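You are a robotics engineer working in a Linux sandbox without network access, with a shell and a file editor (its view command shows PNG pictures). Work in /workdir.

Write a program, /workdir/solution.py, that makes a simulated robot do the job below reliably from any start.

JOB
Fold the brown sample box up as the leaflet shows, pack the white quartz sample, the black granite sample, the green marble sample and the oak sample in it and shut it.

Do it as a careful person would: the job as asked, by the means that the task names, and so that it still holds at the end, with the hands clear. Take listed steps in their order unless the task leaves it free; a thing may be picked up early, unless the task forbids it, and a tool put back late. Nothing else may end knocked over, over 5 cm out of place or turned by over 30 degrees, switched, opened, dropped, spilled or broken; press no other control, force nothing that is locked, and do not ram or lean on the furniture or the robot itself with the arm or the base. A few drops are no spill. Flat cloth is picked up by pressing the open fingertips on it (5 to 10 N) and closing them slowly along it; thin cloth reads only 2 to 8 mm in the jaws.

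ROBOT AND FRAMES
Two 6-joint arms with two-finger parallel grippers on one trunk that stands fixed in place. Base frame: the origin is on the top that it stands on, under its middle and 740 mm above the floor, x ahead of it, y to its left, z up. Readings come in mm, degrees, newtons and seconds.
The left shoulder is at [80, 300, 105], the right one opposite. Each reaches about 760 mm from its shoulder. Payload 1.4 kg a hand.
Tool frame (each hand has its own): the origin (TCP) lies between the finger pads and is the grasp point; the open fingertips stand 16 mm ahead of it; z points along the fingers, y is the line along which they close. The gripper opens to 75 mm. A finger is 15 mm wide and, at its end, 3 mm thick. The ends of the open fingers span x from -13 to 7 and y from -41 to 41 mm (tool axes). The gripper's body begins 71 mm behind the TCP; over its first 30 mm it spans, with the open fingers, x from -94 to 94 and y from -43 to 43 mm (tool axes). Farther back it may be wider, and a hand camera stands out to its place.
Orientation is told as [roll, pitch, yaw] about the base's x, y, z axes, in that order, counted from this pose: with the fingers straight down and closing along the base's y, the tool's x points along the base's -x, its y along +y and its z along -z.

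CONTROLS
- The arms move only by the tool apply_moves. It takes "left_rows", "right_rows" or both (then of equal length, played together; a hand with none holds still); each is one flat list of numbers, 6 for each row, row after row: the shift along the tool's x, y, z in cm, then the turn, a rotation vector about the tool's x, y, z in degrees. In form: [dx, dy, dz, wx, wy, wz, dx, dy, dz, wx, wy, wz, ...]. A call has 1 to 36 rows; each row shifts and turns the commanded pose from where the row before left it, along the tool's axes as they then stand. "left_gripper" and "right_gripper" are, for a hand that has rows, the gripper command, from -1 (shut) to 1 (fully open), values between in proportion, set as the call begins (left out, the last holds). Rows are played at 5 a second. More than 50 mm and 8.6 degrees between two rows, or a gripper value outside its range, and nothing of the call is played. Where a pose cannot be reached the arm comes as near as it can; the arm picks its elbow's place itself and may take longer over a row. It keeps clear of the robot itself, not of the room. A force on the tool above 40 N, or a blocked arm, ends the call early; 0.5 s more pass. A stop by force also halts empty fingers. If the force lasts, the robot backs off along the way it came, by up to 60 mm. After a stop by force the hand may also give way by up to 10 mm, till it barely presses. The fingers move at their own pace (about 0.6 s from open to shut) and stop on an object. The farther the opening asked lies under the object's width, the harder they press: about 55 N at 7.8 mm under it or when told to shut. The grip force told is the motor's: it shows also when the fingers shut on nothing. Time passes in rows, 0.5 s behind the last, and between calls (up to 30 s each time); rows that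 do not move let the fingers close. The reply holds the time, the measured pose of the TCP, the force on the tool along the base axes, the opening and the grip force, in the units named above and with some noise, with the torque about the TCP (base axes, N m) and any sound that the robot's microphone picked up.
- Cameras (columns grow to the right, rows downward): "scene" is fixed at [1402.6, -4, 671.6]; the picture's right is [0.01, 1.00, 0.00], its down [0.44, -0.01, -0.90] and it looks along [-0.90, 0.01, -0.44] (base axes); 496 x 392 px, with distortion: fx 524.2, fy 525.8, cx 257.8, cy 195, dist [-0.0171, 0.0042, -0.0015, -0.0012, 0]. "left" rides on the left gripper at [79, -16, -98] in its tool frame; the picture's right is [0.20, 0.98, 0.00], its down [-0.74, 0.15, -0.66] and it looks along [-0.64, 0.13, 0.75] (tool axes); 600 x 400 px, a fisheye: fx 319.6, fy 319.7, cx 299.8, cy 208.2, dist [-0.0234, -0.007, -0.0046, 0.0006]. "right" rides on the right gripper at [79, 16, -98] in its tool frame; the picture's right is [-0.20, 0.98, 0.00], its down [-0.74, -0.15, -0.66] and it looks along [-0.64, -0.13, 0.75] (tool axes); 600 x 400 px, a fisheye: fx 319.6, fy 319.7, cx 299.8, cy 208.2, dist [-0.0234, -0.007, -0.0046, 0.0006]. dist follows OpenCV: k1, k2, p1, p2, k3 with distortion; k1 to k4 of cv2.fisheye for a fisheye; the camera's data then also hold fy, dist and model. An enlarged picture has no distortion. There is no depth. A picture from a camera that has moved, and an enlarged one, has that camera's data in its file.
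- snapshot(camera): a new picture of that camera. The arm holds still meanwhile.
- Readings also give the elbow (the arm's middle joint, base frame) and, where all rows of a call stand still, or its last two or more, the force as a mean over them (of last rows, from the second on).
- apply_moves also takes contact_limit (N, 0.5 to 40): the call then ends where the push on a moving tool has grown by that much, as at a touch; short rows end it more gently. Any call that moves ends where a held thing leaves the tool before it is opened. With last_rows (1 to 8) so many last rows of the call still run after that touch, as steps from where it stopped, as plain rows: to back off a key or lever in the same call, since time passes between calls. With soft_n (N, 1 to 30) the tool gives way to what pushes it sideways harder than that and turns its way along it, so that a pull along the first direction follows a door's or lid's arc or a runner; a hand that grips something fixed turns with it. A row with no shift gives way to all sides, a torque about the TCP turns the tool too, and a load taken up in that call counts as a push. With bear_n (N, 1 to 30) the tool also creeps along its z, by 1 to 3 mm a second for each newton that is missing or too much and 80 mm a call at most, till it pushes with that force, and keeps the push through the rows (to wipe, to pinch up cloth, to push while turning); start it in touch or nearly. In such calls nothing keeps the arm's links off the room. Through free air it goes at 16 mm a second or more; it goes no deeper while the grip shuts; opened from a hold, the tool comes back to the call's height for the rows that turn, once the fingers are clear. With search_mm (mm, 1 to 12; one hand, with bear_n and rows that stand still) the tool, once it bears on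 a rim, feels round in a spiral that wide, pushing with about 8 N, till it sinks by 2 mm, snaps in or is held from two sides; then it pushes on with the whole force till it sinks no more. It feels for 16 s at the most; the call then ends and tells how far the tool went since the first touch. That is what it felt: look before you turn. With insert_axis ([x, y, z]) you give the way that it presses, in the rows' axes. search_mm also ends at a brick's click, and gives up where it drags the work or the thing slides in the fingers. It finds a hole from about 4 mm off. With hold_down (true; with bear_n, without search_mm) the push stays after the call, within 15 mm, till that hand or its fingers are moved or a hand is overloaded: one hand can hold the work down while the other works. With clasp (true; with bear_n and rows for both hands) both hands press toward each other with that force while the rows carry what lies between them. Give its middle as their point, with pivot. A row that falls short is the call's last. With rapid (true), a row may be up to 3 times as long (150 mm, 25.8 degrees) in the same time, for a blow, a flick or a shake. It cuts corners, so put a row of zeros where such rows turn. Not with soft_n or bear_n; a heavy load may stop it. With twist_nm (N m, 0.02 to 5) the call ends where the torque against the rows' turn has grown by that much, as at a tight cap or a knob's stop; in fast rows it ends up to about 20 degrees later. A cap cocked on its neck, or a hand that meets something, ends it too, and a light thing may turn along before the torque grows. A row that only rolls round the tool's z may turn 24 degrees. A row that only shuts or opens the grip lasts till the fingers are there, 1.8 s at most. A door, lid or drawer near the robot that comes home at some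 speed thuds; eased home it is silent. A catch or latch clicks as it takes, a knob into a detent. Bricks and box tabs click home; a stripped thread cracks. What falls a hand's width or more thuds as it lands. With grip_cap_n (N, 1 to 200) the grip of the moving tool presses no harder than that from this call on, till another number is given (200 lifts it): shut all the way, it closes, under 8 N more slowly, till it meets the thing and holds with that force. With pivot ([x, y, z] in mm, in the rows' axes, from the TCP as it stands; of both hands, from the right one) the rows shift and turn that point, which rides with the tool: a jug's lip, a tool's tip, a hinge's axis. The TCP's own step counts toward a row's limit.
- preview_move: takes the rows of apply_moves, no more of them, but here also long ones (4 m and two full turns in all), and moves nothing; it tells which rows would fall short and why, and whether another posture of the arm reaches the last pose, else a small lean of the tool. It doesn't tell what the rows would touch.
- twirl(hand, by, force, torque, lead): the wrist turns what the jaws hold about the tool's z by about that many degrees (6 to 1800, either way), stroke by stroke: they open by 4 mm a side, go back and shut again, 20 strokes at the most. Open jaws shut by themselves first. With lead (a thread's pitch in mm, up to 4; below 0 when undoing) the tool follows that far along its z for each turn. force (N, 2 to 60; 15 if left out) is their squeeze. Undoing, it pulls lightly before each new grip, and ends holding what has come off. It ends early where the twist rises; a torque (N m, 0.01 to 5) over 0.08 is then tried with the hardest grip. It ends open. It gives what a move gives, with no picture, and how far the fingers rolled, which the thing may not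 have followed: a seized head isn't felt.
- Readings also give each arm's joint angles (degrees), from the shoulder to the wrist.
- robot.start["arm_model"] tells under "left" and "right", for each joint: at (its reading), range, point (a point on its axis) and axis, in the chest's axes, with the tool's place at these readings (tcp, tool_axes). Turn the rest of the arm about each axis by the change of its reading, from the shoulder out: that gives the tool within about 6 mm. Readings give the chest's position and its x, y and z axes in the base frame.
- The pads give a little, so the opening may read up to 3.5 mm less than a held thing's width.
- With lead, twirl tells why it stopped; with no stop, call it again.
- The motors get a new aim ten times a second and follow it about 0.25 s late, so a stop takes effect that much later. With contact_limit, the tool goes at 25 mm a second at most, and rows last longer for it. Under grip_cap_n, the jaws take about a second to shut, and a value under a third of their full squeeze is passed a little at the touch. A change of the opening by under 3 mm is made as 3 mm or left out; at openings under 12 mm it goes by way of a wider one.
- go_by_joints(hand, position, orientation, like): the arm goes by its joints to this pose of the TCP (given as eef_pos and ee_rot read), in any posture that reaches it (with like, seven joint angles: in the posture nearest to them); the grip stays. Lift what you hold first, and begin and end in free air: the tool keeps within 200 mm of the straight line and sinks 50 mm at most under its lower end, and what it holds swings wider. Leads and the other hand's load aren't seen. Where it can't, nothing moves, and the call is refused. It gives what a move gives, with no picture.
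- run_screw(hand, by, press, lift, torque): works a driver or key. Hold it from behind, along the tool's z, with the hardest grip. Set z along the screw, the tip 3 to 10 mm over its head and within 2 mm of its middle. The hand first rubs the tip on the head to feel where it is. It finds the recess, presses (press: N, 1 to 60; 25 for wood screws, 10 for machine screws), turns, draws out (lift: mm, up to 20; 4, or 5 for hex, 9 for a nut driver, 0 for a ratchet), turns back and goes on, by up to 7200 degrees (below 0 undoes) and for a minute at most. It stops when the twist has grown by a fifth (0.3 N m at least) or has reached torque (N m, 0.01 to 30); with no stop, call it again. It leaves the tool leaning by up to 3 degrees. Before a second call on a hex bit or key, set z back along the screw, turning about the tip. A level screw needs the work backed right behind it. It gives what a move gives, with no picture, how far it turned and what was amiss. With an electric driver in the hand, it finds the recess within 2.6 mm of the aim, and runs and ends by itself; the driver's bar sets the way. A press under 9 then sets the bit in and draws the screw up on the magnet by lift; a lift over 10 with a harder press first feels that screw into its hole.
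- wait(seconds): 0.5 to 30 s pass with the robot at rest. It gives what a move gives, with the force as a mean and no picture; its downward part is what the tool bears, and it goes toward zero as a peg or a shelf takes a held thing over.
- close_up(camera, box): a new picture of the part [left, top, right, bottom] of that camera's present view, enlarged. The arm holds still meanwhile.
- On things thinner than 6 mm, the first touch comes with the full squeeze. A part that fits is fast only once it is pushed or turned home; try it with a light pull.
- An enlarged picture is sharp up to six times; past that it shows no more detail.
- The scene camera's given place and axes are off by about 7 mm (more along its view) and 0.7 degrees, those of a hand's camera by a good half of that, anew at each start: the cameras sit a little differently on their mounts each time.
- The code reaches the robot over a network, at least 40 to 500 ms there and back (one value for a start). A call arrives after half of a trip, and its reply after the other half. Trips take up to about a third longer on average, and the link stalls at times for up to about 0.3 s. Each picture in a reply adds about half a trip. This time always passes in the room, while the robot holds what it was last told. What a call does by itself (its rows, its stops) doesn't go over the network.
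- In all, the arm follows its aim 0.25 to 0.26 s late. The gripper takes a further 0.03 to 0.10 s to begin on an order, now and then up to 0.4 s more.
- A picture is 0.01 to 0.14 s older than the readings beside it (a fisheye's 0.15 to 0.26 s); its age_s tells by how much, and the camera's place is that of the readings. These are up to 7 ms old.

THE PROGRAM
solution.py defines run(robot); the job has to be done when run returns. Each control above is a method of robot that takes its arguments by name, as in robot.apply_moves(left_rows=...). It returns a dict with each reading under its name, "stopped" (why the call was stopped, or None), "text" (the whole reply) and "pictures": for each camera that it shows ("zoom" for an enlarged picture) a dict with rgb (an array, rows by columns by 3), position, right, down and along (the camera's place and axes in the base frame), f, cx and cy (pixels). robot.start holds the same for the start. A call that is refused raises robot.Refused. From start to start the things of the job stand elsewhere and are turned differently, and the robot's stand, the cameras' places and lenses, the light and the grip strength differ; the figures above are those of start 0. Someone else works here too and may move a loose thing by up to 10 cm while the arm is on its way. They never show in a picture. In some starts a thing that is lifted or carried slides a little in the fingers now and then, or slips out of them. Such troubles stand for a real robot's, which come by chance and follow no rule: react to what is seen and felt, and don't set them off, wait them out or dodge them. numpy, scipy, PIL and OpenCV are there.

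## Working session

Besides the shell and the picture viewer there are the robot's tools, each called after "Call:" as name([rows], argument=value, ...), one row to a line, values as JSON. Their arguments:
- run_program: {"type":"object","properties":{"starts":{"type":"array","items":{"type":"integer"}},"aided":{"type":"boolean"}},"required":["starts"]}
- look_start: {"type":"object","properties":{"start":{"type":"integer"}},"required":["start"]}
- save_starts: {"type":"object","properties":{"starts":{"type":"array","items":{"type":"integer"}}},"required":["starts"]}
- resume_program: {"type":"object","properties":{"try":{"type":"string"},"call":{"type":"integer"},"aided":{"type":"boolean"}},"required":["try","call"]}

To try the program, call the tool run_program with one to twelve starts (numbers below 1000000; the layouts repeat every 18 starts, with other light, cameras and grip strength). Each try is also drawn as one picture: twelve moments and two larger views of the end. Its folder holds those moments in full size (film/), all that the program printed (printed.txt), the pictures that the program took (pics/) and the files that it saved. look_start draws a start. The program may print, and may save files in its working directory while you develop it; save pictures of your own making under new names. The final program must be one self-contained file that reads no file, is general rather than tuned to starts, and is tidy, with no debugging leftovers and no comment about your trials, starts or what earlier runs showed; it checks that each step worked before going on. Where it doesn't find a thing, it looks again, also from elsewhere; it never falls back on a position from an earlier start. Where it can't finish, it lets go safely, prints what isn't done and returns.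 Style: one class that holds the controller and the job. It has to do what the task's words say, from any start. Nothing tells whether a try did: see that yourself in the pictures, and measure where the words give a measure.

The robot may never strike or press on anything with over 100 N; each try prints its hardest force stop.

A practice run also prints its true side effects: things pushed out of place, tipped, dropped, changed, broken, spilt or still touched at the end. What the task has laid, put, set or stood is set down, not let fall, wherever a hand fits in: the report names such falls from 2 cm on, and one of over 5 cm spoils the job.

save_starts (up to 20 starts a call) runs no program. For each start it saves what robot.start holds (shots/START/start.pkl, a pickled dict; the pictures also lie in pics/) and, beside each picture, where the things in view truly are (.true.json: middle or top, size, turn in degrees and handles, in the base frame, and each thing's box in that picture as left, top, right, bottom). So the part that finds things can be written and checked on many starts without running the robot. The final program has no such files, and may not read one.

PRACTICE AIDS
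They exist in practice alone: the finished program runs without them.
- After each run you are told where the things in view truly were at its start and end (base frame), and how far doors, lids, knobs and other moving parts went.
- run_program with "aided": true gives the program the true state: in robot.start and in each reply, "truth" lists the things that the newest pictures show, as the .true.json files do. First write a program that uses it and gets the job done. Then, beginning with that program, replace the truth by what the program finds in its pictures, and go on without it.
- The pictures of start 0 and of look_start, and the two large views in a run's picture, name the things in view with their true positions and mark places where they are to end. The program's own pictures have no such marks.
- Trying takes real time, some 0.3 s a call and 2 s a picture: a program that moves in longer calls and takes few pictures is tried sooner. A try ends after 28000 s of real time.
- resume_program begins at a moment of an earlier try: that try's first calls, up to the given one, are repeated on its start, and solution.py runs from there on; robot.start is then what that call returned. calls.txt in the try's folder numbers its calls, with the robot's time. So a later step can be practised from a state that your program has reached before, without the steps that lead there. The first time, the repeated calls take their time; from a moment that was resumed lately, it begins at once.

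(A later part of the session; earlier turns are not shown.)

Call:
run_program(starts=[54,55,56,57,58,59,60,61,62], aided=false)

```text
start 54: the program ran to its end; ended at 73 s after 29 calls; force stops 0; side effects: none; picture: runs/097_start54/film.png
truly, at the start (base frame, mm): brown sample box middle [181.0, -24.0, 2.0], turned 44.0 degrees; white quartz sample middle [527.0, 187.0, 14.0], turned -154.0 degrees; brown sample box inside top [179.0, -23.0, 3.0], turned 44.0 degrees; black granite sample middle [410.0, 230.0, 14.0], turned -154.0 degrees; green marble sample middle [458.0, 147.0, 14.0], turned -146.0 degrees; oak sample middle [479.0, 270.0, 14.0], turned -153.0 degrees; blue sample tray middle [469.0, 209.0, 6.0], turned -150.0 degrees; brown sample box inner wall middle [288.0, -136.0, 2.0], turned to 0.0 degrees (shut 90.0, open 0.0); brown sample box wall top middle [269.0, -116.0, 2.0], turned to -0.0 degrees (shut 90.0, open 0.0); brown sample box front wall middle [250.0, -97.0, 2.0], turned to -0.0 degrees (shut 90.0, open 0.0); brown sample box left front ear middle [179.0, -167.0, 2.0], turned to -0.0 degrees (shut 90.0, open 0.0); brown sample box right back ear middle [183.0, 118.0, 2.0], turned to 0.0 degrees (shut 90.0, open 0.0); brown sample box right front ear middle [324.0, -28.0, 2.0], turned to -0.0 degrees (shut 90.0, open 0.0); brown sample box right side middle [253.0, 46.0, 2.0], turned to -0.0 degrees (shut 90.0, open 0.0); brown sample box right lid wing middle [107.0, 182.0, 2.0], turned to 0.0 degrees (shut 90.0, open 0.0); brown sample box left side middle [108.0, -94.0, 2.0], turned to -0.0 degrees (shut 90.0, open 0.0)
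truly, at the end (base frame, mm): brown sample box middle [181.0, -24.0, 2.0], turned 44.0 degrees; white quartz sample middle [527.0, 187.0, 14.0], turned -154.0 degrees; brown sample box inside top [179.0, -23.0, 3.0], turned 44.0 degrees; black granite sample middle [410.0, 230.0, 14.0], turned -154.0 degrees; green marble sample middle [458.0, 147.0, 14.0], turned -146.0 degrees; oak sample middle [479.0, 270.0, 14.0], turned -153.0 degrees; blue sample tray middle [469.0, 209.0, 6.0], turned -150.0 degrees; brown sample box right side middle [253.0, 46.0, 2.0], turned to -0.0 degrees (shut 90.0, open 0.0); brown sample box right back ear middle [183.0, 118.0, 2.0], turned to 0.0 degrees (shut 90.0, open 0.0); brown sample box right front ear middle [324.0, -28.0, 2.0], turned to -0.0 degrees (shut 90.0, open 0.0); brown sample box left front ear middle [179.0, -167.0, 2.0], turned to -0.0 degrees (shut 90.0, open 0.0); brown sample box inner wall middle [288.0, -136.0, 2.0], turned to 0.0 degrees (shut 90.0, open 0.0); brown sample box wall top middle [269.0, -116.0, 2.0], turned to -0.0 degrees (shut 90.0, open 0.0); brown sample box right lid wing middle [107.0, 182.0, 2.0], turned to 0.0 degrees (shut 90.0, open 0.0); brown sample box front wall middle [250.0, -97.0, 2.0], turned to -0.0 degrees (shut 90.0, open 0.0); brown sample box back wall middle [111.0, 49.0, 2.0], turned to -0.0 degrees (shut 90.0, open 0.0)
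truly, parts that move: brown sample box inner wall turns from 90 (shut) to 0 (open) degrees: 0 at the start, 0 to 0 on the way, 0 at the end; brown sample box wall top turns from 90 (shut) to 0 (open) degrees: -0 at the start, -0 to -0 on the way, -0 at the end; brown sample box front wall turns from 90 (shut) to 0 (open) degrees: -0 at the start, -0 to -0 on the way, -0 at the end; brown sample box left front ear turns from 90 (shut) to 0 (open) degrees: -0 at the start, -0 to -0 on the way, -0 at the end; brown sample box right back ear turns from 90 (shut) to 0 (open) degrees: 0 at the start, 0 to 0 on the way, 0 at the end; brown sample box right front ear turns from 90 (shut) to 0 (open) degrees: -0 at the start, -0 to -0 on the way, -0 at the end; brown sample box right side turns from 90 (shut) to 0 (open) degrees: -0 at the start, -0 to -0 on the way, -0 at the end; brown sample box right lid wing turns from 90 (shut) to 0 (open) degrees: 0 at the start, 0 to 0 on the way, 0 at the end
END {} start

start 55: the program ran to its end; ended at 80 s after 29 calls; force stops 0; side effects: none; picture: runs/097_start55/film.png
truly, at the start (base frame, mm): brown sample box middle [280.0, -74.0, 2.0], turned 75.0 degrees; white quartz sample middle [493.0, 182.0, 14.0], turned -52.0 degrees; brown sample box inside top [279.0, -74.0, 3.0], turned 75.0 degrees; black granite sample middle [474.0, 59.0, 14.0], turned -52.0 degrees; green marble sample middle [546.0, 123.0, 14.0], turned -44.0 degrees; oak sample middle [421.0, 118.0, 14.0], turned -51.0 degrees; brown sample box left front ear middle [353.0, -198.0, 2.0], turned to -0.0 degrees (shut 90.0, open 0.0); brown sample box inner wall middle [430.0, -114.0, 2.0], turned to 0.0 degrees (shut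 90.0, open 0.0); brown sample box left side middle [254.0, -172.0, 2.0], turned to -0.0 degrees (shut 90.0, open 0.0); brown sample box wall top middle [404.0, -107.0, 2.0], turned to -0.0 degrees (shut 90.0, open 0.0); blue sample tray middle [484.0, 120.0, 6.0], turned -48.0 degrees; brown sample box front wall middle [378.0, -100.0, 2.0], turned to -0.0 degrees (shut 90.0, open 0.0); red t-shirt middle [184.0, 496.0, 34.0], its own corners (two of the hem, then the upper outer ends) [[221.0, 501.0, 1.0], [173.0, 468.0, 1.0], [140.0, 406.0, 1.0], [189.0, 562.0, 1.0]], the middle of its top edge [157.0, 474.0, 60.0], 17% lying open; brown sample box left back ear middle [158.0, -146.0, 2.0], turned to 0.0 degrees (shut 90.0, open 0.0); brown sample box right side middle [306.0, 23.0, 2.0], turned to -0.0 degrees (shut 90.0, open 0.0); brown sample box right front ear middle [405.0, -4.0, 2.0], turned to -0.0 degrees (shut 90.0, open 0.0)
truly, at the end (base frame, mm): brown sample box middle [280.0, -74.0, 2.0], turned 75.0 degrees; white quartz sample middle [493.0, 182.0, 14.0], turned -52.0 degrees; brown sample box inside top [279.0, -74.0, 3.0], turned 75.0 degrees; black granite sample middle [474.0, 59.0, 14.0], turned -52.0 degrees; green marble sample middle [546.0, 123.0, 14.0], turned -44.0 degrees; oak sample middle [421.0, 118.0, 14.0], turned -51.0 degrees; brown sample box right front ear middle [405.0, -4.0, 2.0], turned to -0.0 degrees (shut 90.0, open 0.0); red t-shirt middle [184.0, 496.0, 34.0], its own corners (two of the hem, then the upper outer ends) [[221.0, 501.0, 1.0], [173.0, 468.0, 1.0], [140.0, 406.0, 1.0], [189.0, 562.0, 1.0]], the middle of its top edge [157.0, 474.0, 60.0], 17% lying open; blue sample tray middle [484.0, 120.0, 6.0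], turned -48.0 degrees; brown sample box right side middle [306.0, 23.0, 2.0], turned to -0.0 degrees (shut 90.0, open 0.0); brown sample box wall top middle [404.0, -107.0, 2.0], turned to -0.0 degrees (shut 90.0, open 0.0); brown sample box front wall middle [378.0, -100.0, 2.0], turned to -0.0 degrees (shut 90.0, open 0.0); brown sample box inner wall middle [430.0, -114.0, 2.0], turned to 0.0 degrees (shut 90.0, open 0.0); brown sample box right back ear middle [209.0, 48.0, 2.0], turned to 0.0 degrees (shut 90.0, open 0.0); brown sample box left front ear middle [353.0, -198.0, 2.0], turned to -0.0 degrees (shut 90.0, open 0.0); brown sample box back wall middle [183.0, -48.0, 2.0], turned to -0.0 degrees (shut 90.0, open 0.0)
truly, parts that move: brown sample box left front ear turns from 90 (shut) to 0 (open) degrees: -0 at the start, -0 to -0 on the way, -0 at the end; brown sample box inner wall turns from 90 (shut) to 0 (open) degrees: 0 at the start, 0 to 0 on the way, 0 at the end; brown sample box left side turns from 90 (shut) to 0 (open) degrees: -0 at the start, -0 to -0 on the way, -0 at the end; brown sample box wall top turns from 90 (shut) to 0 (open) degrees: -0 at the start, -0 to -0 on the way, -0 at the end; brown sample box front wall turns from 90 (shut) to 0 (open) degrees: -0 at the start, -0 to -0 on the way, -0 at the end; brown sample box left back ear turns from 90 (shut) to 0 (open) degrees: 0 at the start, 0 to 0 on the way, 0 at the end; brown sample box right side turns from 90 (shut) to 0 (open) degrees: -0 at the start, -0 to -0 on the way, -0 at the end; brown sample box right front ear turns from 90 (shut) to 0 (open) degrees: -0 at the start, -0 to -0 on the way, -0 at the end
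END {} start

start 56: the program ran to its end; ended at 77 s after 29 calls; force stops 0; side effects: none; picture: runs/097_start56/film.png
truly, at the start (base frame, mm): brown sample box middle [234.0, -144.0, 2.0], turned 136.0 degrees; white quartz sample middle [487.0, 121.0, 14.0], turned -131.0 degrees; brown sample box inside top [233.0, -146.0, 3.0], turned 136.0 degrees; black granite sample middle [363.0, 115.0, 14.0], turned -131.0 degrees; green marble sample middle [439.0, 57.0, 14.0], turned -123.0 degrees; oak sample middle [411.0, 179.0, 14.0], turned -130.0 degrees; brown sample box left side middle [306.0, -215.0, 2.0], turned to -0.0 degrees (shut 90.0, open 0.0); brown sample box left front ear middle [377.0, -142.0, 2.0], turned to -0.0 degrees (shut 90.0, open 0.0); brown sample box left back ear middle [235.0, -286.0, 2.0], turned to 0.0 degrees (shut 90.0, open 0.0); blue sample tray middle [425.0, 118.0, 6.0], turned -127.0 degrees; brown sample box front wall middle [304.0, -72.0, 2.0], turned to -0.0 degrees (shut 90.0, open 0.0); brown sample box left lid wing middle [159.0, -350.0, 2.0], turned to 0.0 degrees (shut 90.0, open 0.0); brown sample box back wall middle [163.0, -216.0, 2.0], turned to -0.0 degrees (shut 90.0, open 0.0); brown sample box wall top middle [323.0, -53.0, 2.0], turned to -0.0 degrees (shut 90.0, open 0.0); brown sample box inner wall middle [342.0, -34.0, 2.0], turned to 0.0 degrees (shut 90.0, open 0.0); red t-shirt middle [184.0, 496.0, 34.0], its own corners (two of the hem, then the upper outer ends) [[221.0, 501.0, 1.0], [173.0, 468.0, 1.0], [140.0, 406.0, 1.0], [189.0, 562.0, 1.0]], the middle of its top edge [157.0, 474.0, 60.0], 17% lying open
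truly, at the end (base frame, mm): brown sample box middle [234.0, -144.0, 2.0], turned 136.0 degrees; white quartz sample middle [487.0, 121.0, 14.0], turned -131.0 degrees; brown sample box inside top [233.0, -146.0, 3.0], turned 136.0 degrees; black granite sample middle [363.0, 115.0, 14.0], turned -131.0 degrees; green marble sample middle [439.0, 57.0, 14.0], turned -123.0 degrees; oak sample middle [411.0, 179.0, 14.0], turned -130.0 degrees; brown sample box inner wall middle [342.0, -34.0, 2.0], turned to 0.0 degrees (shut 90.0, open 0.0); brown sample box right front ear middle [234.0, -1.0, 2.0], turned to -0.0 degrees (shut 90.0, open 0.0); brown sample box wall top middle [323.0, -53.0, 2.0], turned to -0.0 degrees (shut 90.0, open 0.0); brown sample box front wall middle [304.0, -72.0, 2.0], turned to -0.0 degrees (shut 90.0, open 0.0); blue sample tray middle [425.0, 118.0, 6.0], turned -127.0 degrees; red t-shirt middle [184.0, 496.0, 34.0], its own corners (two of the hem, then the upper outer ends) [[221.0, 501.0, 1.0], [173.0, 468.0, 1.0], [140.0, 406.0, 1.0], [189.0, 562.0, 1.0]], the middle of its top edge [157.0, 474.0, 60.0], 17% lying open; brown sample box right side middle [162.0, -74.0, 2.0], turned to -0.0 degrees (shut 90.0, open 0.0); brown sample box left front ear middle [377.0, -142.0, 2.0], turned to -0.0 degrees (shut 90.0, open 0.0); brown sample box left side middle [306.0, -215.0, 2.0], turned to -0.0 degrees (shut 90.0, open 0.0); brown sample box right back ear middle [92.0, -146.0, 2.0], turned to 0.0 degrees (shut 90.0, open 0.0)
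truly, parts that move: brown sample box left side turns from 90 (shut) to 0 (open) degrees: -0 at the start, -0 to -0 on the way, -0 at the end; brown sample box left front ear turns from 90 (shut) to 0 (open) degrees: -0 at the start, -0 to -0 on the way, -0 at the end; brown sample box left back ear turns from 90 (shut) to 0 (open) degrees: 0 at the start, 0 to 0 on the way, 0 at the end; brown sample box front wall turns from 90 (shut) to 0 (open) degrees: -0 at the start, -0 to -0 on the way, -0 at the end; brown sample box left lid wing turns from 90 (shut) to 0 (open) degrees: 0 at the start, 0 to 0 on the way, 0 at the end; brown sample box back wall turns from 90 (shut) to 0 (open) degrees: -0 at the start, -0 to -0 on the way, -0 at the end; brown sample box wall top turns from 90 (shut) to 0 (open) degrees: -0 at the start, -0 to -0 on the way, -0 at the end; brown sample box inner wall turns from 90 (shut) to 0 (open) degrees: 0 at the start, 0 to 0 on the way, 0 at the end
END {} start

start 57: the program ran to its end; ended at 77 s after 29 calls; force stops 0; side effects: none; picture: runs/097_start57/film.png
truly, at the start (base frame, mm): brown sample box middle [250.0, -185.0, 2.0], turned 131.0 degrees; white quartz sample middle [430.0, 1.0, 14.0], turned 41.0 degrees; brown sample box inside top [248.0, -186.0, 3.0], turned 131.0 degrees; black granite sample middle [555.0, -11.0, 14.0], turned 41.0 degrees; green marble sample middle [487.0, 57.0, 14.0], turned 49.0 degrees; oak sample middle [498.0, -67.0, 14.0], turned 42.0 degrees; brown sample box left side middle [316.0, -260.0, 2.0], turned to -0.0 degrees (shut 90.0, open 0.0); brown sample box left front ear middle [393.0, -193.0, 2.0], turned to -0.0 degrees (shut 90.0, open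 0.0); brown sample box left back ear middle [241.0, -326.0, 2.0], turned to 0.0 degrees (shut 90.0, open 0.0); brown sample box front wall middle [325.0, -118.0, 2.0], turned to -0.0 degrees (shut 90.0, open 0.0); brown sample box wall top middle [346.0, -100.0, 2.0], turned to -0.0 degrees (shut 90.0, open 0.0); brown sample box inner wall middle [366.0, -82.0, 2.0], turned to 0.0 degrees (shut 90.0, open 0.0); brown sample box back wall middle [174.0, -251.0, 2.0], turned to -0.0 degrees (shut 90.0, open 0.0); red t-shirt middle [184.0, 425.0, 34.0], its own corners (two of the hem, then the upper outer ends) [[221.0, 431.0, 1.0], [173.0, 397.0, 1.0], [140.0, 336.0, 1.0], [189.0, 491.0, 1.0]], the middle of its top edge [157.0, 403.0, 60.0], 17% lying open; brown sample box left lid wing middle [159.0, -384.0, 2.0], turned to 0.0 degrees (shut 90.0, open 0.0); brown sample box right side middle [183.0, -109.0, 2.0], turned to -0.0 degrees (shut 90.0, open 0.0)
truly, at the end (base frame, mm): brown sample box middle [250.0, -185.0, 2.0], turned 131.0 degrees; white quartz sample middle [430.0, 1.0, 14.0], turned 41.0 degrees; brown sample box inside top [248.0, -186.0, 3.0], turned 131.0 degrees; black granite sample middle [555.0, -11.0, 14.0], turned 41.0 degrees; green marble sample middle [487.0, 57.0, 14.0], turned 49.0 degrees; oak sample middle [498.0, -67.0, 14.0], turned 42.0 degrees; brown sample box inner wall middle [366.0, -82.0, 2.0], turned to 0.0 degrees (shut 90.0, open 0.0); red t-shirt middle [184.0, 425.0, 34.0], its own corners (two of the hem, then the upper outer ends) [[221.0, 431.0, 1.0], [173.0, 397.0, 1.0], [140.0, 336.0, 1.0], [189.0, 491.0, 1.0]], the middle of its top edge [157.0, 403.0, 60.0], 17% lying open; brown sample box wall top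 middle [346.0, -100.0, 2.0], turned to -0.0 degrees (shut 90.0, open 0.0); brown sample box left front ear middle [393.0, -193.0, 2.0], turned to -0.0 degrees (shut 90.0, open 0.0); brown sample box front wall middle [325.0, -118.0, 2.0], turned to -0.0 degrees (shut 90.0, open 0.0); blue sample tray middle [493.0, -5.0, 6.0], turned 45.0 degrees; brown sample box right front ear middle [260.0, -41.0, 2.0], turned to -0.0 degrees (shut 90.0, open 0.0); brown sample box left side middle [316.0, -260.0, 2.0], turned to -0.0 degrees (shut 90.0, open 0.0); brown sample box right side middle [183.0, -109.0, 2.0], turned to -0.0 degrees (shut 90.0, open 0.0); brown sample box left back ear middle [241.0, -326.0, 2.0], turned to 0.0 degrees (shut 90.0, open 0.0)
truly, parts that move: brown sample box left side turns from 90 (shut) to 0 (open) degrees: -0 at the start, -0 to -0 on the way, -0 at the end; brown sample box left front ear turns from 90 (shut) to 0 (open) degrees: -0 at the start, -0 to -0 on the way, -0 at the end; brown sample box left back ear turns from 90 (shut) to 0 (open) degrees: 0 at the start, 0 to 0 on the way, 0 at the end; brown sample box front wall turns from 90 (shut) to 0 (open) degrees: -0 at the start, -0 to -0 on the way, -0 at the end; brown sample box wall top turns from 90 (shut) to 0 (open) degrees: -0 at the start, -0 to -0 on the way, -0 at the end; brown sample box inner wall turns from 90 (shut) to 0 (open) degrees: 0 at the start, 0 to 0 on the way, 0 at the end; brown sample box back wall turns from 90 (shut) to 0 (open) degrees: -0 at the start, -0 to -0 on the way, -0 at the end; brown sample box left lid wing turns from 90 (shut) to 0 (open) degrees: 0 at the start, 0 to 0 on the way, 0 at the end
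END {} start

start 58: the program ran to its end; ended at 68 s after 29 calls; force stops 0; side effects: none; picture: runs/097_start58/film.png
truly, at the start (base frame, mm): brown sample box middle [270.0, -59.0, 2.0], turned 39.0 degrees; white quartz sample middle [480.0, 184.0, 14.0], turned -15.0 degrees; brown sample box inside top [269.0, -58.0, 3.0], turned 39.0 degrees; black granite sample middle [541.0, 75.0, 14.0], turned -15.0 degrees; green marble sample middle [559.0, 169.0, 14.0], turned -7.0 degrees; oak sample middle [463.0, 89.0, 14.0], turned -14.0 degrees; brown sample box inner wall middle [367.0, -180.0, 2.0], turned to 0.0 degrees (shut 90.0, open 0.0); brown sample box wall top middle [350.0, -159.0, 2.0], turned to -0.0 degrees (shut 90.0, open 0.0); brown sample box left front ear middle [255.0, -202.0, 2.0], turned to -0.0 degrees (shut 90.0, open 0.0); brown sample box front wall middle [333.0, -137.0, 2.0], turned to -0.0 degrees (shut 90.0, open 0.0); blue sample tray middle [511.0, 129.0, 6.0], turned -11.0 degrees; brown sample box right front ear middle [412.0, -76.0, 2.0], turned to -0.0 degrees (shut 90.0, open 0.0); brown sample box right lid wing middle [215.0, 153.0, 2.0], turned to 0.0 degrees (shut 90.0, open 0.0); brown sample box right back ear middle [285.0, 82.0, 2.0], turned to 0.0 degrees (shut 90.0, open 0.0); brown sample box left side middle [191.0, -122.0, 2.0], turned to -0.0 degrees (shut 90.0, open 0.0); red t-shirt middle [184.0, 496.0, 34.0], its own corners (two of the hem, then the upper outer ends) [[221.0, 501.0, 1.0], [173.0, 468.0, 1.0], [140.0, 406.0, 1.0], [189.0, 562.0, 1.0]], the middle of its top edge [157.0, 474.0, 60.0], 17% lying open
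truly, at the end (base frame, mm): brown sample box middle [270.0, -59.0, 2.0], turned 39.0 degrees; white quartz sample middle [480.0, 184.0, 14.0], turned -15.0 degrees; brown sample box inside top [269.0, -58.0, 3.0], turned 39.0 degrees; black granite sample middle [541.0, 75.0, 14.0], turned -15.0 degrees; green marble sample middle [559.0, 169.0, 14.0], turned -7.0 degrees; oak sample middle [463.0, 89.0, 14.0], turned -14.0 degrees; blue sample tray middle [511.0, 129.0, 6.0], turned -11.0 degrees; brown sample box right side middle [348.0, 4.0, 2.0], turned to -0.0 degrees (shut 90.0, open 0.0); brown sample box right back ear middle [285.0, 82.0, 2.0], turned to 0.0 degrees (shut 90.0, open 0.0); brown sample box right front ear middle [412.0, -76.0, 2.0], turned to -0.0 degrees (shut 90.0, open 0.0); brown sample box right lid wing middle [215.0, 153.0, 2.0], turned to 0.0 degrees (shut 90.0, open 0.0); brown sample box left front ear middle [255.0, -202.0, 2.0], turned to -0.0 degrees (shut 90.0, open 0.0); brown sample box back wall middle [207.0, 20.0, 2.0], turned to -0.0 degrees (shut 90.0, open 0.0); brown sample box inner wall middle [367.0, -180.0, 2.0], turned to 0.0 degrees (shut 90.0, open 0.0); brown sample box wall top middle [350.0, -159.0, 2.0], turned to -0.0 degrees (shut 90.0, open 0.0); brown sample box front wall middle [333.0, -137.0, 2.0], turned to -0.0 degrees (shut 90.0, open 0.0)
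truly, parts that move: brown sample box inner wall turns from 90 (shut) to 0 (open) degrees: 0 at the start, 0 to 0 on the way, 0 at the end; brown sample box wall top turns from 90 (shut) to 0 (open) degrees: -0 at the start, -0 to -0 on the way, -0 at the end; brown sample box left front ear turns from 90 (shut) to 0 (open) degrees: -0 at the start, -0 to -0 on the way, -0 at the end; brown sample box front wall turns from 90 (shut) to 0 (open) degrees: -0 at the start, -0 to -0 on the way, -0 at the end; brown sample box right front ear turns from 90 (shut) to 0 (open) degrees: -0 at the start, -0 to -0 on the way, -0 at the end; brown sample box right lid wing turns from 90 (shut) to 0 (open) degrees: 0 at the start, 0 to 0 on the way, 0 at the end; brown sample box right back ear turns from 90 (shut) to 0 (open) degrees: 0 at the start, 0 to 0 on the way, 0 at the end; brown sample box left side turns from 90 (shut) to 0 (open) degrees: -0 at the start, -0 to -0 on the way, -0 at the end
END {} start

start 59: the program ran to its end; ended at 88 s after 29 calls; force stops 0; side effects: none; picture: runs/097_start59/film.png
truly, at the start (base frame, mm): brown sample box middle [244.0, 43.0, 2.0], turned -115.0 degrees; white quartz sample middle [189.0, -234.0, 14.0], turned 24.0 degrees; black granite sample middle [305.0, -282.0, 14.0], turned 24.0 degrees; green marble sample middle [260.0, -197.0, 14.0], turned 32.0 degrees; oak sample middle [234.0, -319.0, 14.0], turned 25.0 degrees; box leaflet middle [354.0, 428.0, 133.0], turned -85.0 degrees; blue sample tray middle [247.0, -258.0, 6.0], turned 28.0 degrees; brown sample box right lid wing middle [386.0, -124.0, 2.0], turned to 0.0 degrees (shut 90.0, open 0.0); brown sample box right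 back ear middle [292.0, -91.0, 2.0], turned to 0.0 degrees (shut 90.0, open 0.0); brown sample box lid flap middle [504.0, -79.0, 2.0], turned to 0.0 degrees (shut 90.0, open 0.0); brown sample box lid middle [422.0, -41.0, 2.0], turned to 0.0 degrees (shut 90.0, open 0.0); red t-shirt middle [670.0, -331.0, 34.0], its own corners (two of the hem, then the upper outer ends) [[648.0, -361.0, 1.0], [659.0, -303.0, 1.0], [638.0, -237.0, 1.0], [714.0, -381.0, 1.0]], the middle of its top edge [674.0, -296.0, 60.0], 17% lying open; brown sample box left front ear middle [194.0, 177.0, 2.0], turned to -0.0 degrees (shut 90.0, open 0.0); brown sample box back wall middle [335.0, 0.0, 2.0], turned to -0.0 degrees (shut 90.0, open 0.0); brown sample box right side middle [201.0, -48.0, 2.0], turned to -0.0 degrees (shut 90.0, open 0.0); brown sample box left side middle [287.0, 134.0, 2.0], turned to -0.0 degrees (shut 90.0, open 0.0)
truly, at the end (base frame, mm): brown sample box middle [244.0, 43.0, 2.0], turned -115.0 degrees; white quartz sample middle [189.0, -234.0, 14.0], turned 24.0 degrees; black granite sample middle [305.0, -282.0, 14.0], turned 24.0 degrees; green marble sample middle [260.0, -197.0, 14.0], turned 32.0 degrees; oak sample middle [234.0, -319.0, 14.0], turned 25.0 degrees; brown sample box right side middle [201.0, -48.0, 2.0], turned to -0.0 degrees (shut 90.0, open 0.0); blue sample tray middle [247.0, -258.0, 6.0], turned 28.0 degrees; brown sample box right back ear middle [292.0, -91.0, 2.0], turned to 0.0 degrees (shut 90.0, open 0.0); brown sample box right front ear middle [108.0, -4.0, 2.0], turned to -0.0 degrees (shut 90.0, open 0.0); brown sample box right lid wing middle [386.0, -124.0, 2.0], turned to 0.0 degrees (shut 90.0, open 0.0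); brown sample box back wall middle [335.0, 0.0, 2.0], turned to -0.0 degrees (shut 90.0, open 0.0); brown sample box front wall middle [153.0, 86.0, 2.0], turned to -0.0 degrees (shut 90.0, open 0.0); brown sample box wall top middle [128.0, 97.0, 2.0], turned to -0.0 degrees (shut 90.0, open 0.0); brown sample box inner wall middle [104.0, 109.0, 2.0], turned to 0.0 degrees (shut 90.0, open 0.0); brown sample box lid middle [422.0, -41.0, 2.0], turned to 0.0 degrees (shut 90.0, open 0.0); brown sample box left side middle [287.0, 134.0, 2.0], turned to -0.0 degrees (shut 90.0, open 0.0)
truly, parts that move: brown sample box right lid wing turns from 90 (shut) to 0 (open) degrees: 0 at the start, 0 to 0 on the way, 0 at the end; brown sample box right back ear turns from 90 (shut) to 0 (open) degrees: 0 at the start, 0 to 0 on the way, 0 at the end; brown sample box lid flap turns from 90 (shut) to 0 (open) degrees: 0 at the start, 0 to 0 on the way, 0 at the end; brown sample box lid turns from 90 (shut) to 0 (open) degrees: 0 at the start, 0 to 0 on the way, 0 at the end; brown sample box left front ear turns from 90 (shut) to 0 (open) degrees: -0 at the start, -0 to -0 on the way, -0 at the end; brown sample box back wall turns from 90 (shut) to 0 (open) degrees: -0 at the start, -0 to -0 on the way, -0 at the end; brown sample box right side turns from 90 (shut) to 0 (open) degrees: -0 at the start, -0 to -0 on the way, -0 at the end; brown sample box left side turns from 90 (shut) to 0 (open) degrees: -0 at the start, -0 to -0 on the way, -0 at the end
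END {} start

start 60: the program ran to its end; ended at 91 s after 29 calls; force stops 0; side effects: none; picture: runs/097_start60/film.png
truly, at the start (base frame, mm): brown sample box middle [239.0, -90.0, 2.0], turned 73.0 degrees; white quartz sample middle [400.0, 159.0, 14.0], turned -176.0 degrees; brown sample box inside top [237.0, -89.0, 3.0], turned 73.0 degrees; black granite sample middle [308.0, 244.0, 14.0], turned -176.0 degrees; green marble sample middle [321.0, 148.0, 14.0], turned -168.0 degrees; oak sample middle [388.0, 254.0, 14.0], turned -175.0 degrees; blue sample tray middle [354.0, 201.0, 6.0], turned -172.0 degrees; brown sample box left front ear middle [307.0, -216.0, 2.0], turned to -0.0 degrees (shut 90.0, open 0.0); brown sample box inner wall middle [387.0, -135.0, 2.0], turned to -0.0 degrees (shut 90.0, open 0.0); brown sample box wall top middle [361.0, -127.0, 2.0], turned to -0.0 degrees (shut 90.0, open 0.0); brown sample box front wall middle [335.0, -119.0, 2.0], turned to -0.0 degrees (shut 90.0, open 0.0); brown sample box left side middle [209.0, -186.0, 2.0], turned to -0.0 degrees (shut 90.0, open 0.0); brown sample box right front ear middle [366.0, -24.0, 2.0], turned to -0.0 degrees (shut 90.0, open 0.0); brown sample box right side middle [268.0, 6.0, 2.0], turned to -0.0 degrees (shut 90.0, open 0.0); brown sample box left back ear middle [114.0, -157.0, 2.0], turned to 0.0 degrees (shut 90.0, open 0.0); brown sample box right back ear middle [172.0, 35.0, 2.0], turned to 0.0 degrees (shut 90.0, open 0.0)
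truly, at the end (base frame, mm): brown sample box middle [239.0, -90.0, 2.0], turned 73.0 degrees; white quartz sample middle [400.0, 159.0, 14.0], turned -176.0 degrees; brown sample box inside top [237.0, -89.0, 3.0], turned 73.0 degrees; black granite sample middle [308.0, 244.0, 14.0], turned -176.0 degrees; green marble sample middle [321.0, 148.0, 14.0], turned -168.0 degrees; oak sample middle [388.0, 254.0, 14.0], turned -175.0 degrees; blue sample tray middle [354.0, 201.0, 6.0], turned -172.0 degrees; brown sample box right side middle [268.0, 6.0, 2.0], turned to -0.0 degrees (shut 90.0, open 0.0); brown sample box right back ear middle [172.0, 35.0, 2.0], turned to 0.0 degrees (shut 90.0, open 0.0); brown sample box left front ear middle [307.0, -216.0, 2.0], turned to -0.0 degrees (shut 90.0, open 0.0); brown sample box left side middle [209.0, -186.0, 2.0], turned to -0.0 degrees (shut 90.0, open 0.0); brown sample box right front ear middle [366.0, -24.0, 2.0], turned to -0.0 degrees (shut 90.0, open 0.0); brown sample box right lid wing middle [74.0, 55.0, 2.0], turned to 0.0 degrees (shut 90.0, open 0.0); brown sample box back wall middle [142.0, -60.0, 2.0], turned to -0.0 degrees (shut 90.0, open 0.0); brown sample box wall top middle [361.0, -127.0, 2.0], turned to -0.0 degrees (shut 90.0, open 0.0); brown sample box front wall middle [335.0, -119.0, 2.0], turned to -0.0 degrees (shut 90.0, open 0.0)
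truly, parts that move: brown sample box left front ear turns from 90 (shut) to 0 (open) degrees: -0 at the start, -0 to -0 on the way, -0 at the end; brown sample box inner wall turns from 90 (shut) to 0 (open) degrees: -0 at the start, -0 to -0 on the way, -0 at the end; brown sample box wall top turns from 90 (shut) to 0 (open) degrees: -0 at the start, -0 to -0 on the way, -0 at the end; brown sample box front wall turns from 90 (shut) to 0 (open) degrees: -0 at the start, -0 to -0 on the way, -0 at the end; brown sample box left side turns from 90 (shut) to 0 (open) degrees: -0 at the start, -0 to -0 on the way, -0 at the end; brown sample box right front ear turns from 90 (shut) to 0 (open) degrees: -0 at the start, -0 to -0 on the way, -0 at the end; brown sample box right side turns from 90 (shut) to 0 (open) degrees: -0 at the start, -0 to -0 on the way, -0 at the end; brown sample box left back ear turns from 90 (shut) to 0 (open) degrees: 0 at the start, 0 to 0 on the way, 0 at the end
END {} start

start 61: the program ran to its end; ended at 72 s after 28 calls; force stops 0; side effects: none; picture: runs/097_start61/film.png
truly, at the start (base frame, mm): brown sample box middle [158.0, -195.0, 2.0], turned 139.0 degrees; white quartz sample middle [395.0, 144.0, 14.0], turned 144.0 degrees; brown sample box inside top [157.0, -197.0, 3.0], turned 139.0 degrees; black granite sample middle [379.0, 268.0, 14.0], turned 144.0 degrees; green marble sample middle [328.0, 187.0, 14.0], turned 152.0 degrees; oak sample middle [446.0, 226.0, 14.0], turned 145.0 degrees; blue sample tray middle [387.0, 206.0, 6.0], turned 148.0 degrees; brown sample box left front ear middle [301.0, -184.0, 2.0], turned to -0.0 degrees (shut 90.0, open 0.0); brown sample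 box left side middle [233.0, -262.0, 2.0], turned to -0.0 degrees (shut 90.0, open 0.0); brown sample box left back ear middle [167.0, -337.0, 2.0], turned to 0.0 degrees (shut 90.0, open 0.0); brown sample box front wall middle [224.0, -120.0, 2.0], turned to -0.0 degrees (shut 90.0, open 0.0); brown sample box wall top middle [242.0, -99.0, 2.0], turned to -0.0 degrees (shut 90.0, open 0.0); brown sample box inner wall middle [260.0, -79.0, 2.0], turned to 0.0 degrees (shut 90.0, open 0.0); brown sample box back wall middle [91.0, -271.0, 2.0], turned to -0.0 degrees (shut 90.0, open 0.0); brown sample box left lid wing middle [95.0, -405.0, 2.0], turned to 0.0 degrees (shut 90.0, open 0.0); brown sample box right front ear middle [149.0, -52.0, 2.0], turned to -0.0 degrees (shut 90.0, open 0.0)
truly, at the end (base frame, mm): brown sample box middle [158.0, -195.0, 2.0], turned 139.0 degrees; white quartz sample middle [395.0, 144.0, 14.0], turned 144.0 degrees; brown sample box inside top [157.0, -197.0, 3.0], turned 139.0 degrees; black granite sample middle [379.0, 268.0, 14.0], turned 144.0 degrees; green marble sample middle [328.0, 187.0, 14.0], turned 152.0 degrees; oak sample middle [446.0, 226.0, 14.0], turned 145.0 degrees; blue sample tray middle [387.0, 206.0, 6.0], turned 148.0 degrees; brown sample box left back ear middle [167.0, -337.0, 2.0], turned to 0.0 degrees (shut 90.0, open 0.0); brown sample box left side middle [233.0, -262.0, 2.0], turned to -0.0 degrees (shut 90.0, open 0.0); brown sample box left lid wing middle [95.0, -405.0, 2.0], turned to 0.0 degrees (shut 90.0, open 0.0); brown sample box back wall middle [91.0, -271.0, 2.0], turned to -0.0 degrees (shut 90.0, open 0.0); brown sample box left front ear middle [301.0, -184.0, 2.0],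 turned to -0.0 degrees (shut 90.0, open 0.0); brown sample box lid middle [29.0, -343.0, 2.0], turned to 0.0 degrees (shut 90.0, open 0.0); brown sample box inner wall middle [260.0, -79.0, 2.0], turned to 0.0 degrees (shut 90.0, open 0.0); brown sample box front wall middle [224.0, -120.0, 2.0], turned to -0.0 degrees (shut 90.0, open 0.0); brown sample box right front ear middle [149.0, -52.0, 2.0], turned to -0.0 degrees (shut 90.0, open 0.0)
truly, parts that move: brown sample box left front ear turns from 90 (shut) to 0 (open) degrees: -0 at the start, -0 to -0 on the way, -0 at the end; brown sample box left side turns from 90 (shut) to 0 (open) degrees: -0 at the start, -0 to -0 on the way, -0 at the end; brown sample box left back ear turns from 90 (shut) to 0 (open) degrees: 0 at the start, 0 to 0 on the way, 0 at the end; brown sample box front wall turns from 90 (shut) to 0 (open) degrees: -0 at the start, -0 to -0 on the way, -0 at the end; brown sample box wall top turns from 90 (shut) to 0 (open) degrees: -0 at the start, -0 to -0 on the way, -0 at the end; brown sample box inner wall turns from 90 (shut) to 0 (open) degrees: 0 at the start, 0 to 0 on the way, 0 at the end; brown sample box back wall turns from 90 (shut) to 0 (open) degrees: -0 at the start, -0 to -0 on the way, -0 at the end; brown sample box left lid wing turns from 90 (shut) to 0 (open) degrees: 0 at the start, 0 to 0 on the way, 0 at the end
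END {} start

start 62: the program ran to its end; ended at 68 s after 29 calls; force stops 0; side effects: none; picture: runs/097_start62/film.png
truly, at the start (base frame, mm): brown sample box middle [280.0, -238.0, 2.0], turned 28.0 degrees; white quartz sample middle [465.0, 1.0, 14.0], turned 139.0 degrees; brown sample box inside top [279.0, -236.0, 3.0], turned 28.0 degrees; black granite sample middle [460.0, 126.0, 14.0], turned 139.0 degrees; green marble sample middle [402.0, 50.0, 14.0], turned 147.0 degrees; oak sample middle [524.0, 77.0, 14.0], turned 140.0 degrees; brown sample box right front ear middle [416.0, -282.0, 2.0], turned to -0.0 degrees (shut 90.0, open 0.0); brown sample box front wall middle [326.0, -327.0, 2.0], turned to -0.0 degrees (shut 90.0, open 0.0); brown sample box wall top middle [339.0, -351.0, 2.0], turned to -0.0 degrees (shut 90.0, open 0.0); brown sample box inner wall middle [352.0, -375.0, 2.0], turned to 0.0 degrees (shut 90.0, open 0.0); brown sample box right side middle [369.0, -191.0, 2.0], turned to -0.0 degrees (shut 90.0, open 0.0); brown sample box left front ear middle [238.0, -375.0, 2.0], turned to -0.0 degrees (shut 90.0, open 0.0); brown sample box left side middle [191.0, -284.0, 2.0], turned to -0.0 degrees (shut 90.0, open 0.0); brown sample box right back ear middle [323.0, -103.0, 2.0], turned to 0.0 degrees (shut 90.0, open 0.0); brown sample box back wall middle [233.0, -148.0, 2.0], turned to -0.0 degrees (shut 90.0, open 0.0); red t-shirt middle [184.0, 425.0, 34.0], its own corners (two of the hem, then the upper outer ends) [[221.0, 431.0, 1.0], [173.0, 397.0, 1.0], [140.0, 336.0, 1.0], [189.0, 491.0, 1.0]], the middle of its top edge [157.0, 403.0, 60.0], 17% lying open
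truly, at the end (base frame, mm): brown sample box middle [280.0, -238.0, 2.0], turned 28.0 degrees; white quartz sample middle [465.0, 1.0, 14.0], turned 139.0 degrees; brown sample box inside top [279.0, -236.0, 3.0], turned 28.0 degrees; black granite sample middle [460.0, 126.0, 14.0], turned 139.0 degrees; green marble sample middle [402.0, 50.0, 14.0], turned 147.0 degrees; oak sample middle [524.0, 77.0, 14.0], turned 140.0 degrees; blue sample tray middle [463.0, 63.0, 6.0], turned 143.0 degrees; brown sample box left front ear middle [238.0, -375.0, 2.0], turned to -0.0 degrees (shut 90.0, open 0.0); brown sample box right lid wing middle [268.0, -19.0, 2.0], turned to 0.0 degrees (shut 90.0, open 0.0); brown sample box wall top middle [339.0, -351.0, 2.0], turned to -0.0 degrees (shut 90.0, open 0.0); brown sample box inner wall middle [352.0, -375.0, 2.0], turned to 0.0 degrees (shut 90.0, open 0.0); brown sample box front wall middle [326.0, -327.0, 2.0], turned to -0.0 degrees (shut 90.0, open 0.0); brown sample box left side middle [191.0, -284.0, 2.0], turned to -0.0 degrees (shut 90.0, open 0.0); brown sample box right back ear middle [323.0, -103.0, 2.0], turned to 0.0 degrees (shut 90.0, open 0.0); brown sample box lid flap middle [147.0, 17.0, 2.0], turned to 0.0 degrees (shut 90.0, open 0.0); brown sample box lid middle [189.0, -64.0, 2.0], turned to 0.0 degrees (shut 90.0, open 0.0)
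truly, parts that move: brown sample box right front ear turns from 90 (shut) to 0 (open) degrees: -0 at the start, -0 to -0 on the way, -0 at the end; brown sample box front wall turns from 90 (shut) to 0 (open) degrees: -0 at the start, -0 to -0 on the way, -0 at the end; brown sample box wall top turns from 90 (shut) to 0 (open) degrees: -0 at the start, -0 to -0 on the way, -0 at the end; brown sample box inner wall turns from 90 (shut) to 0 (open) degrees: 0 at the start, 0 to 0 on the way, 0 at the end; brown sample box right side turns from 90 (shut) to 0 (open) degrees: -0 at the start, -0 to -0 on the way, -0 at the end; brown sample box left front ear turns from 90 (shut) to 0 (open) degrees: -0 at the start, -0 to -0 on the way, -0 at the end; brown sample box left side turns from 90 (shut) to 0 (open) degrees: -0 at the start, -0 to -0 on the way, -0 at the end; brown sample box right back ear turns from 90 (shut) to 0 (open) degrees: 0 at the start, 0 to 0 on the way, 0 at the end
END {} start
```

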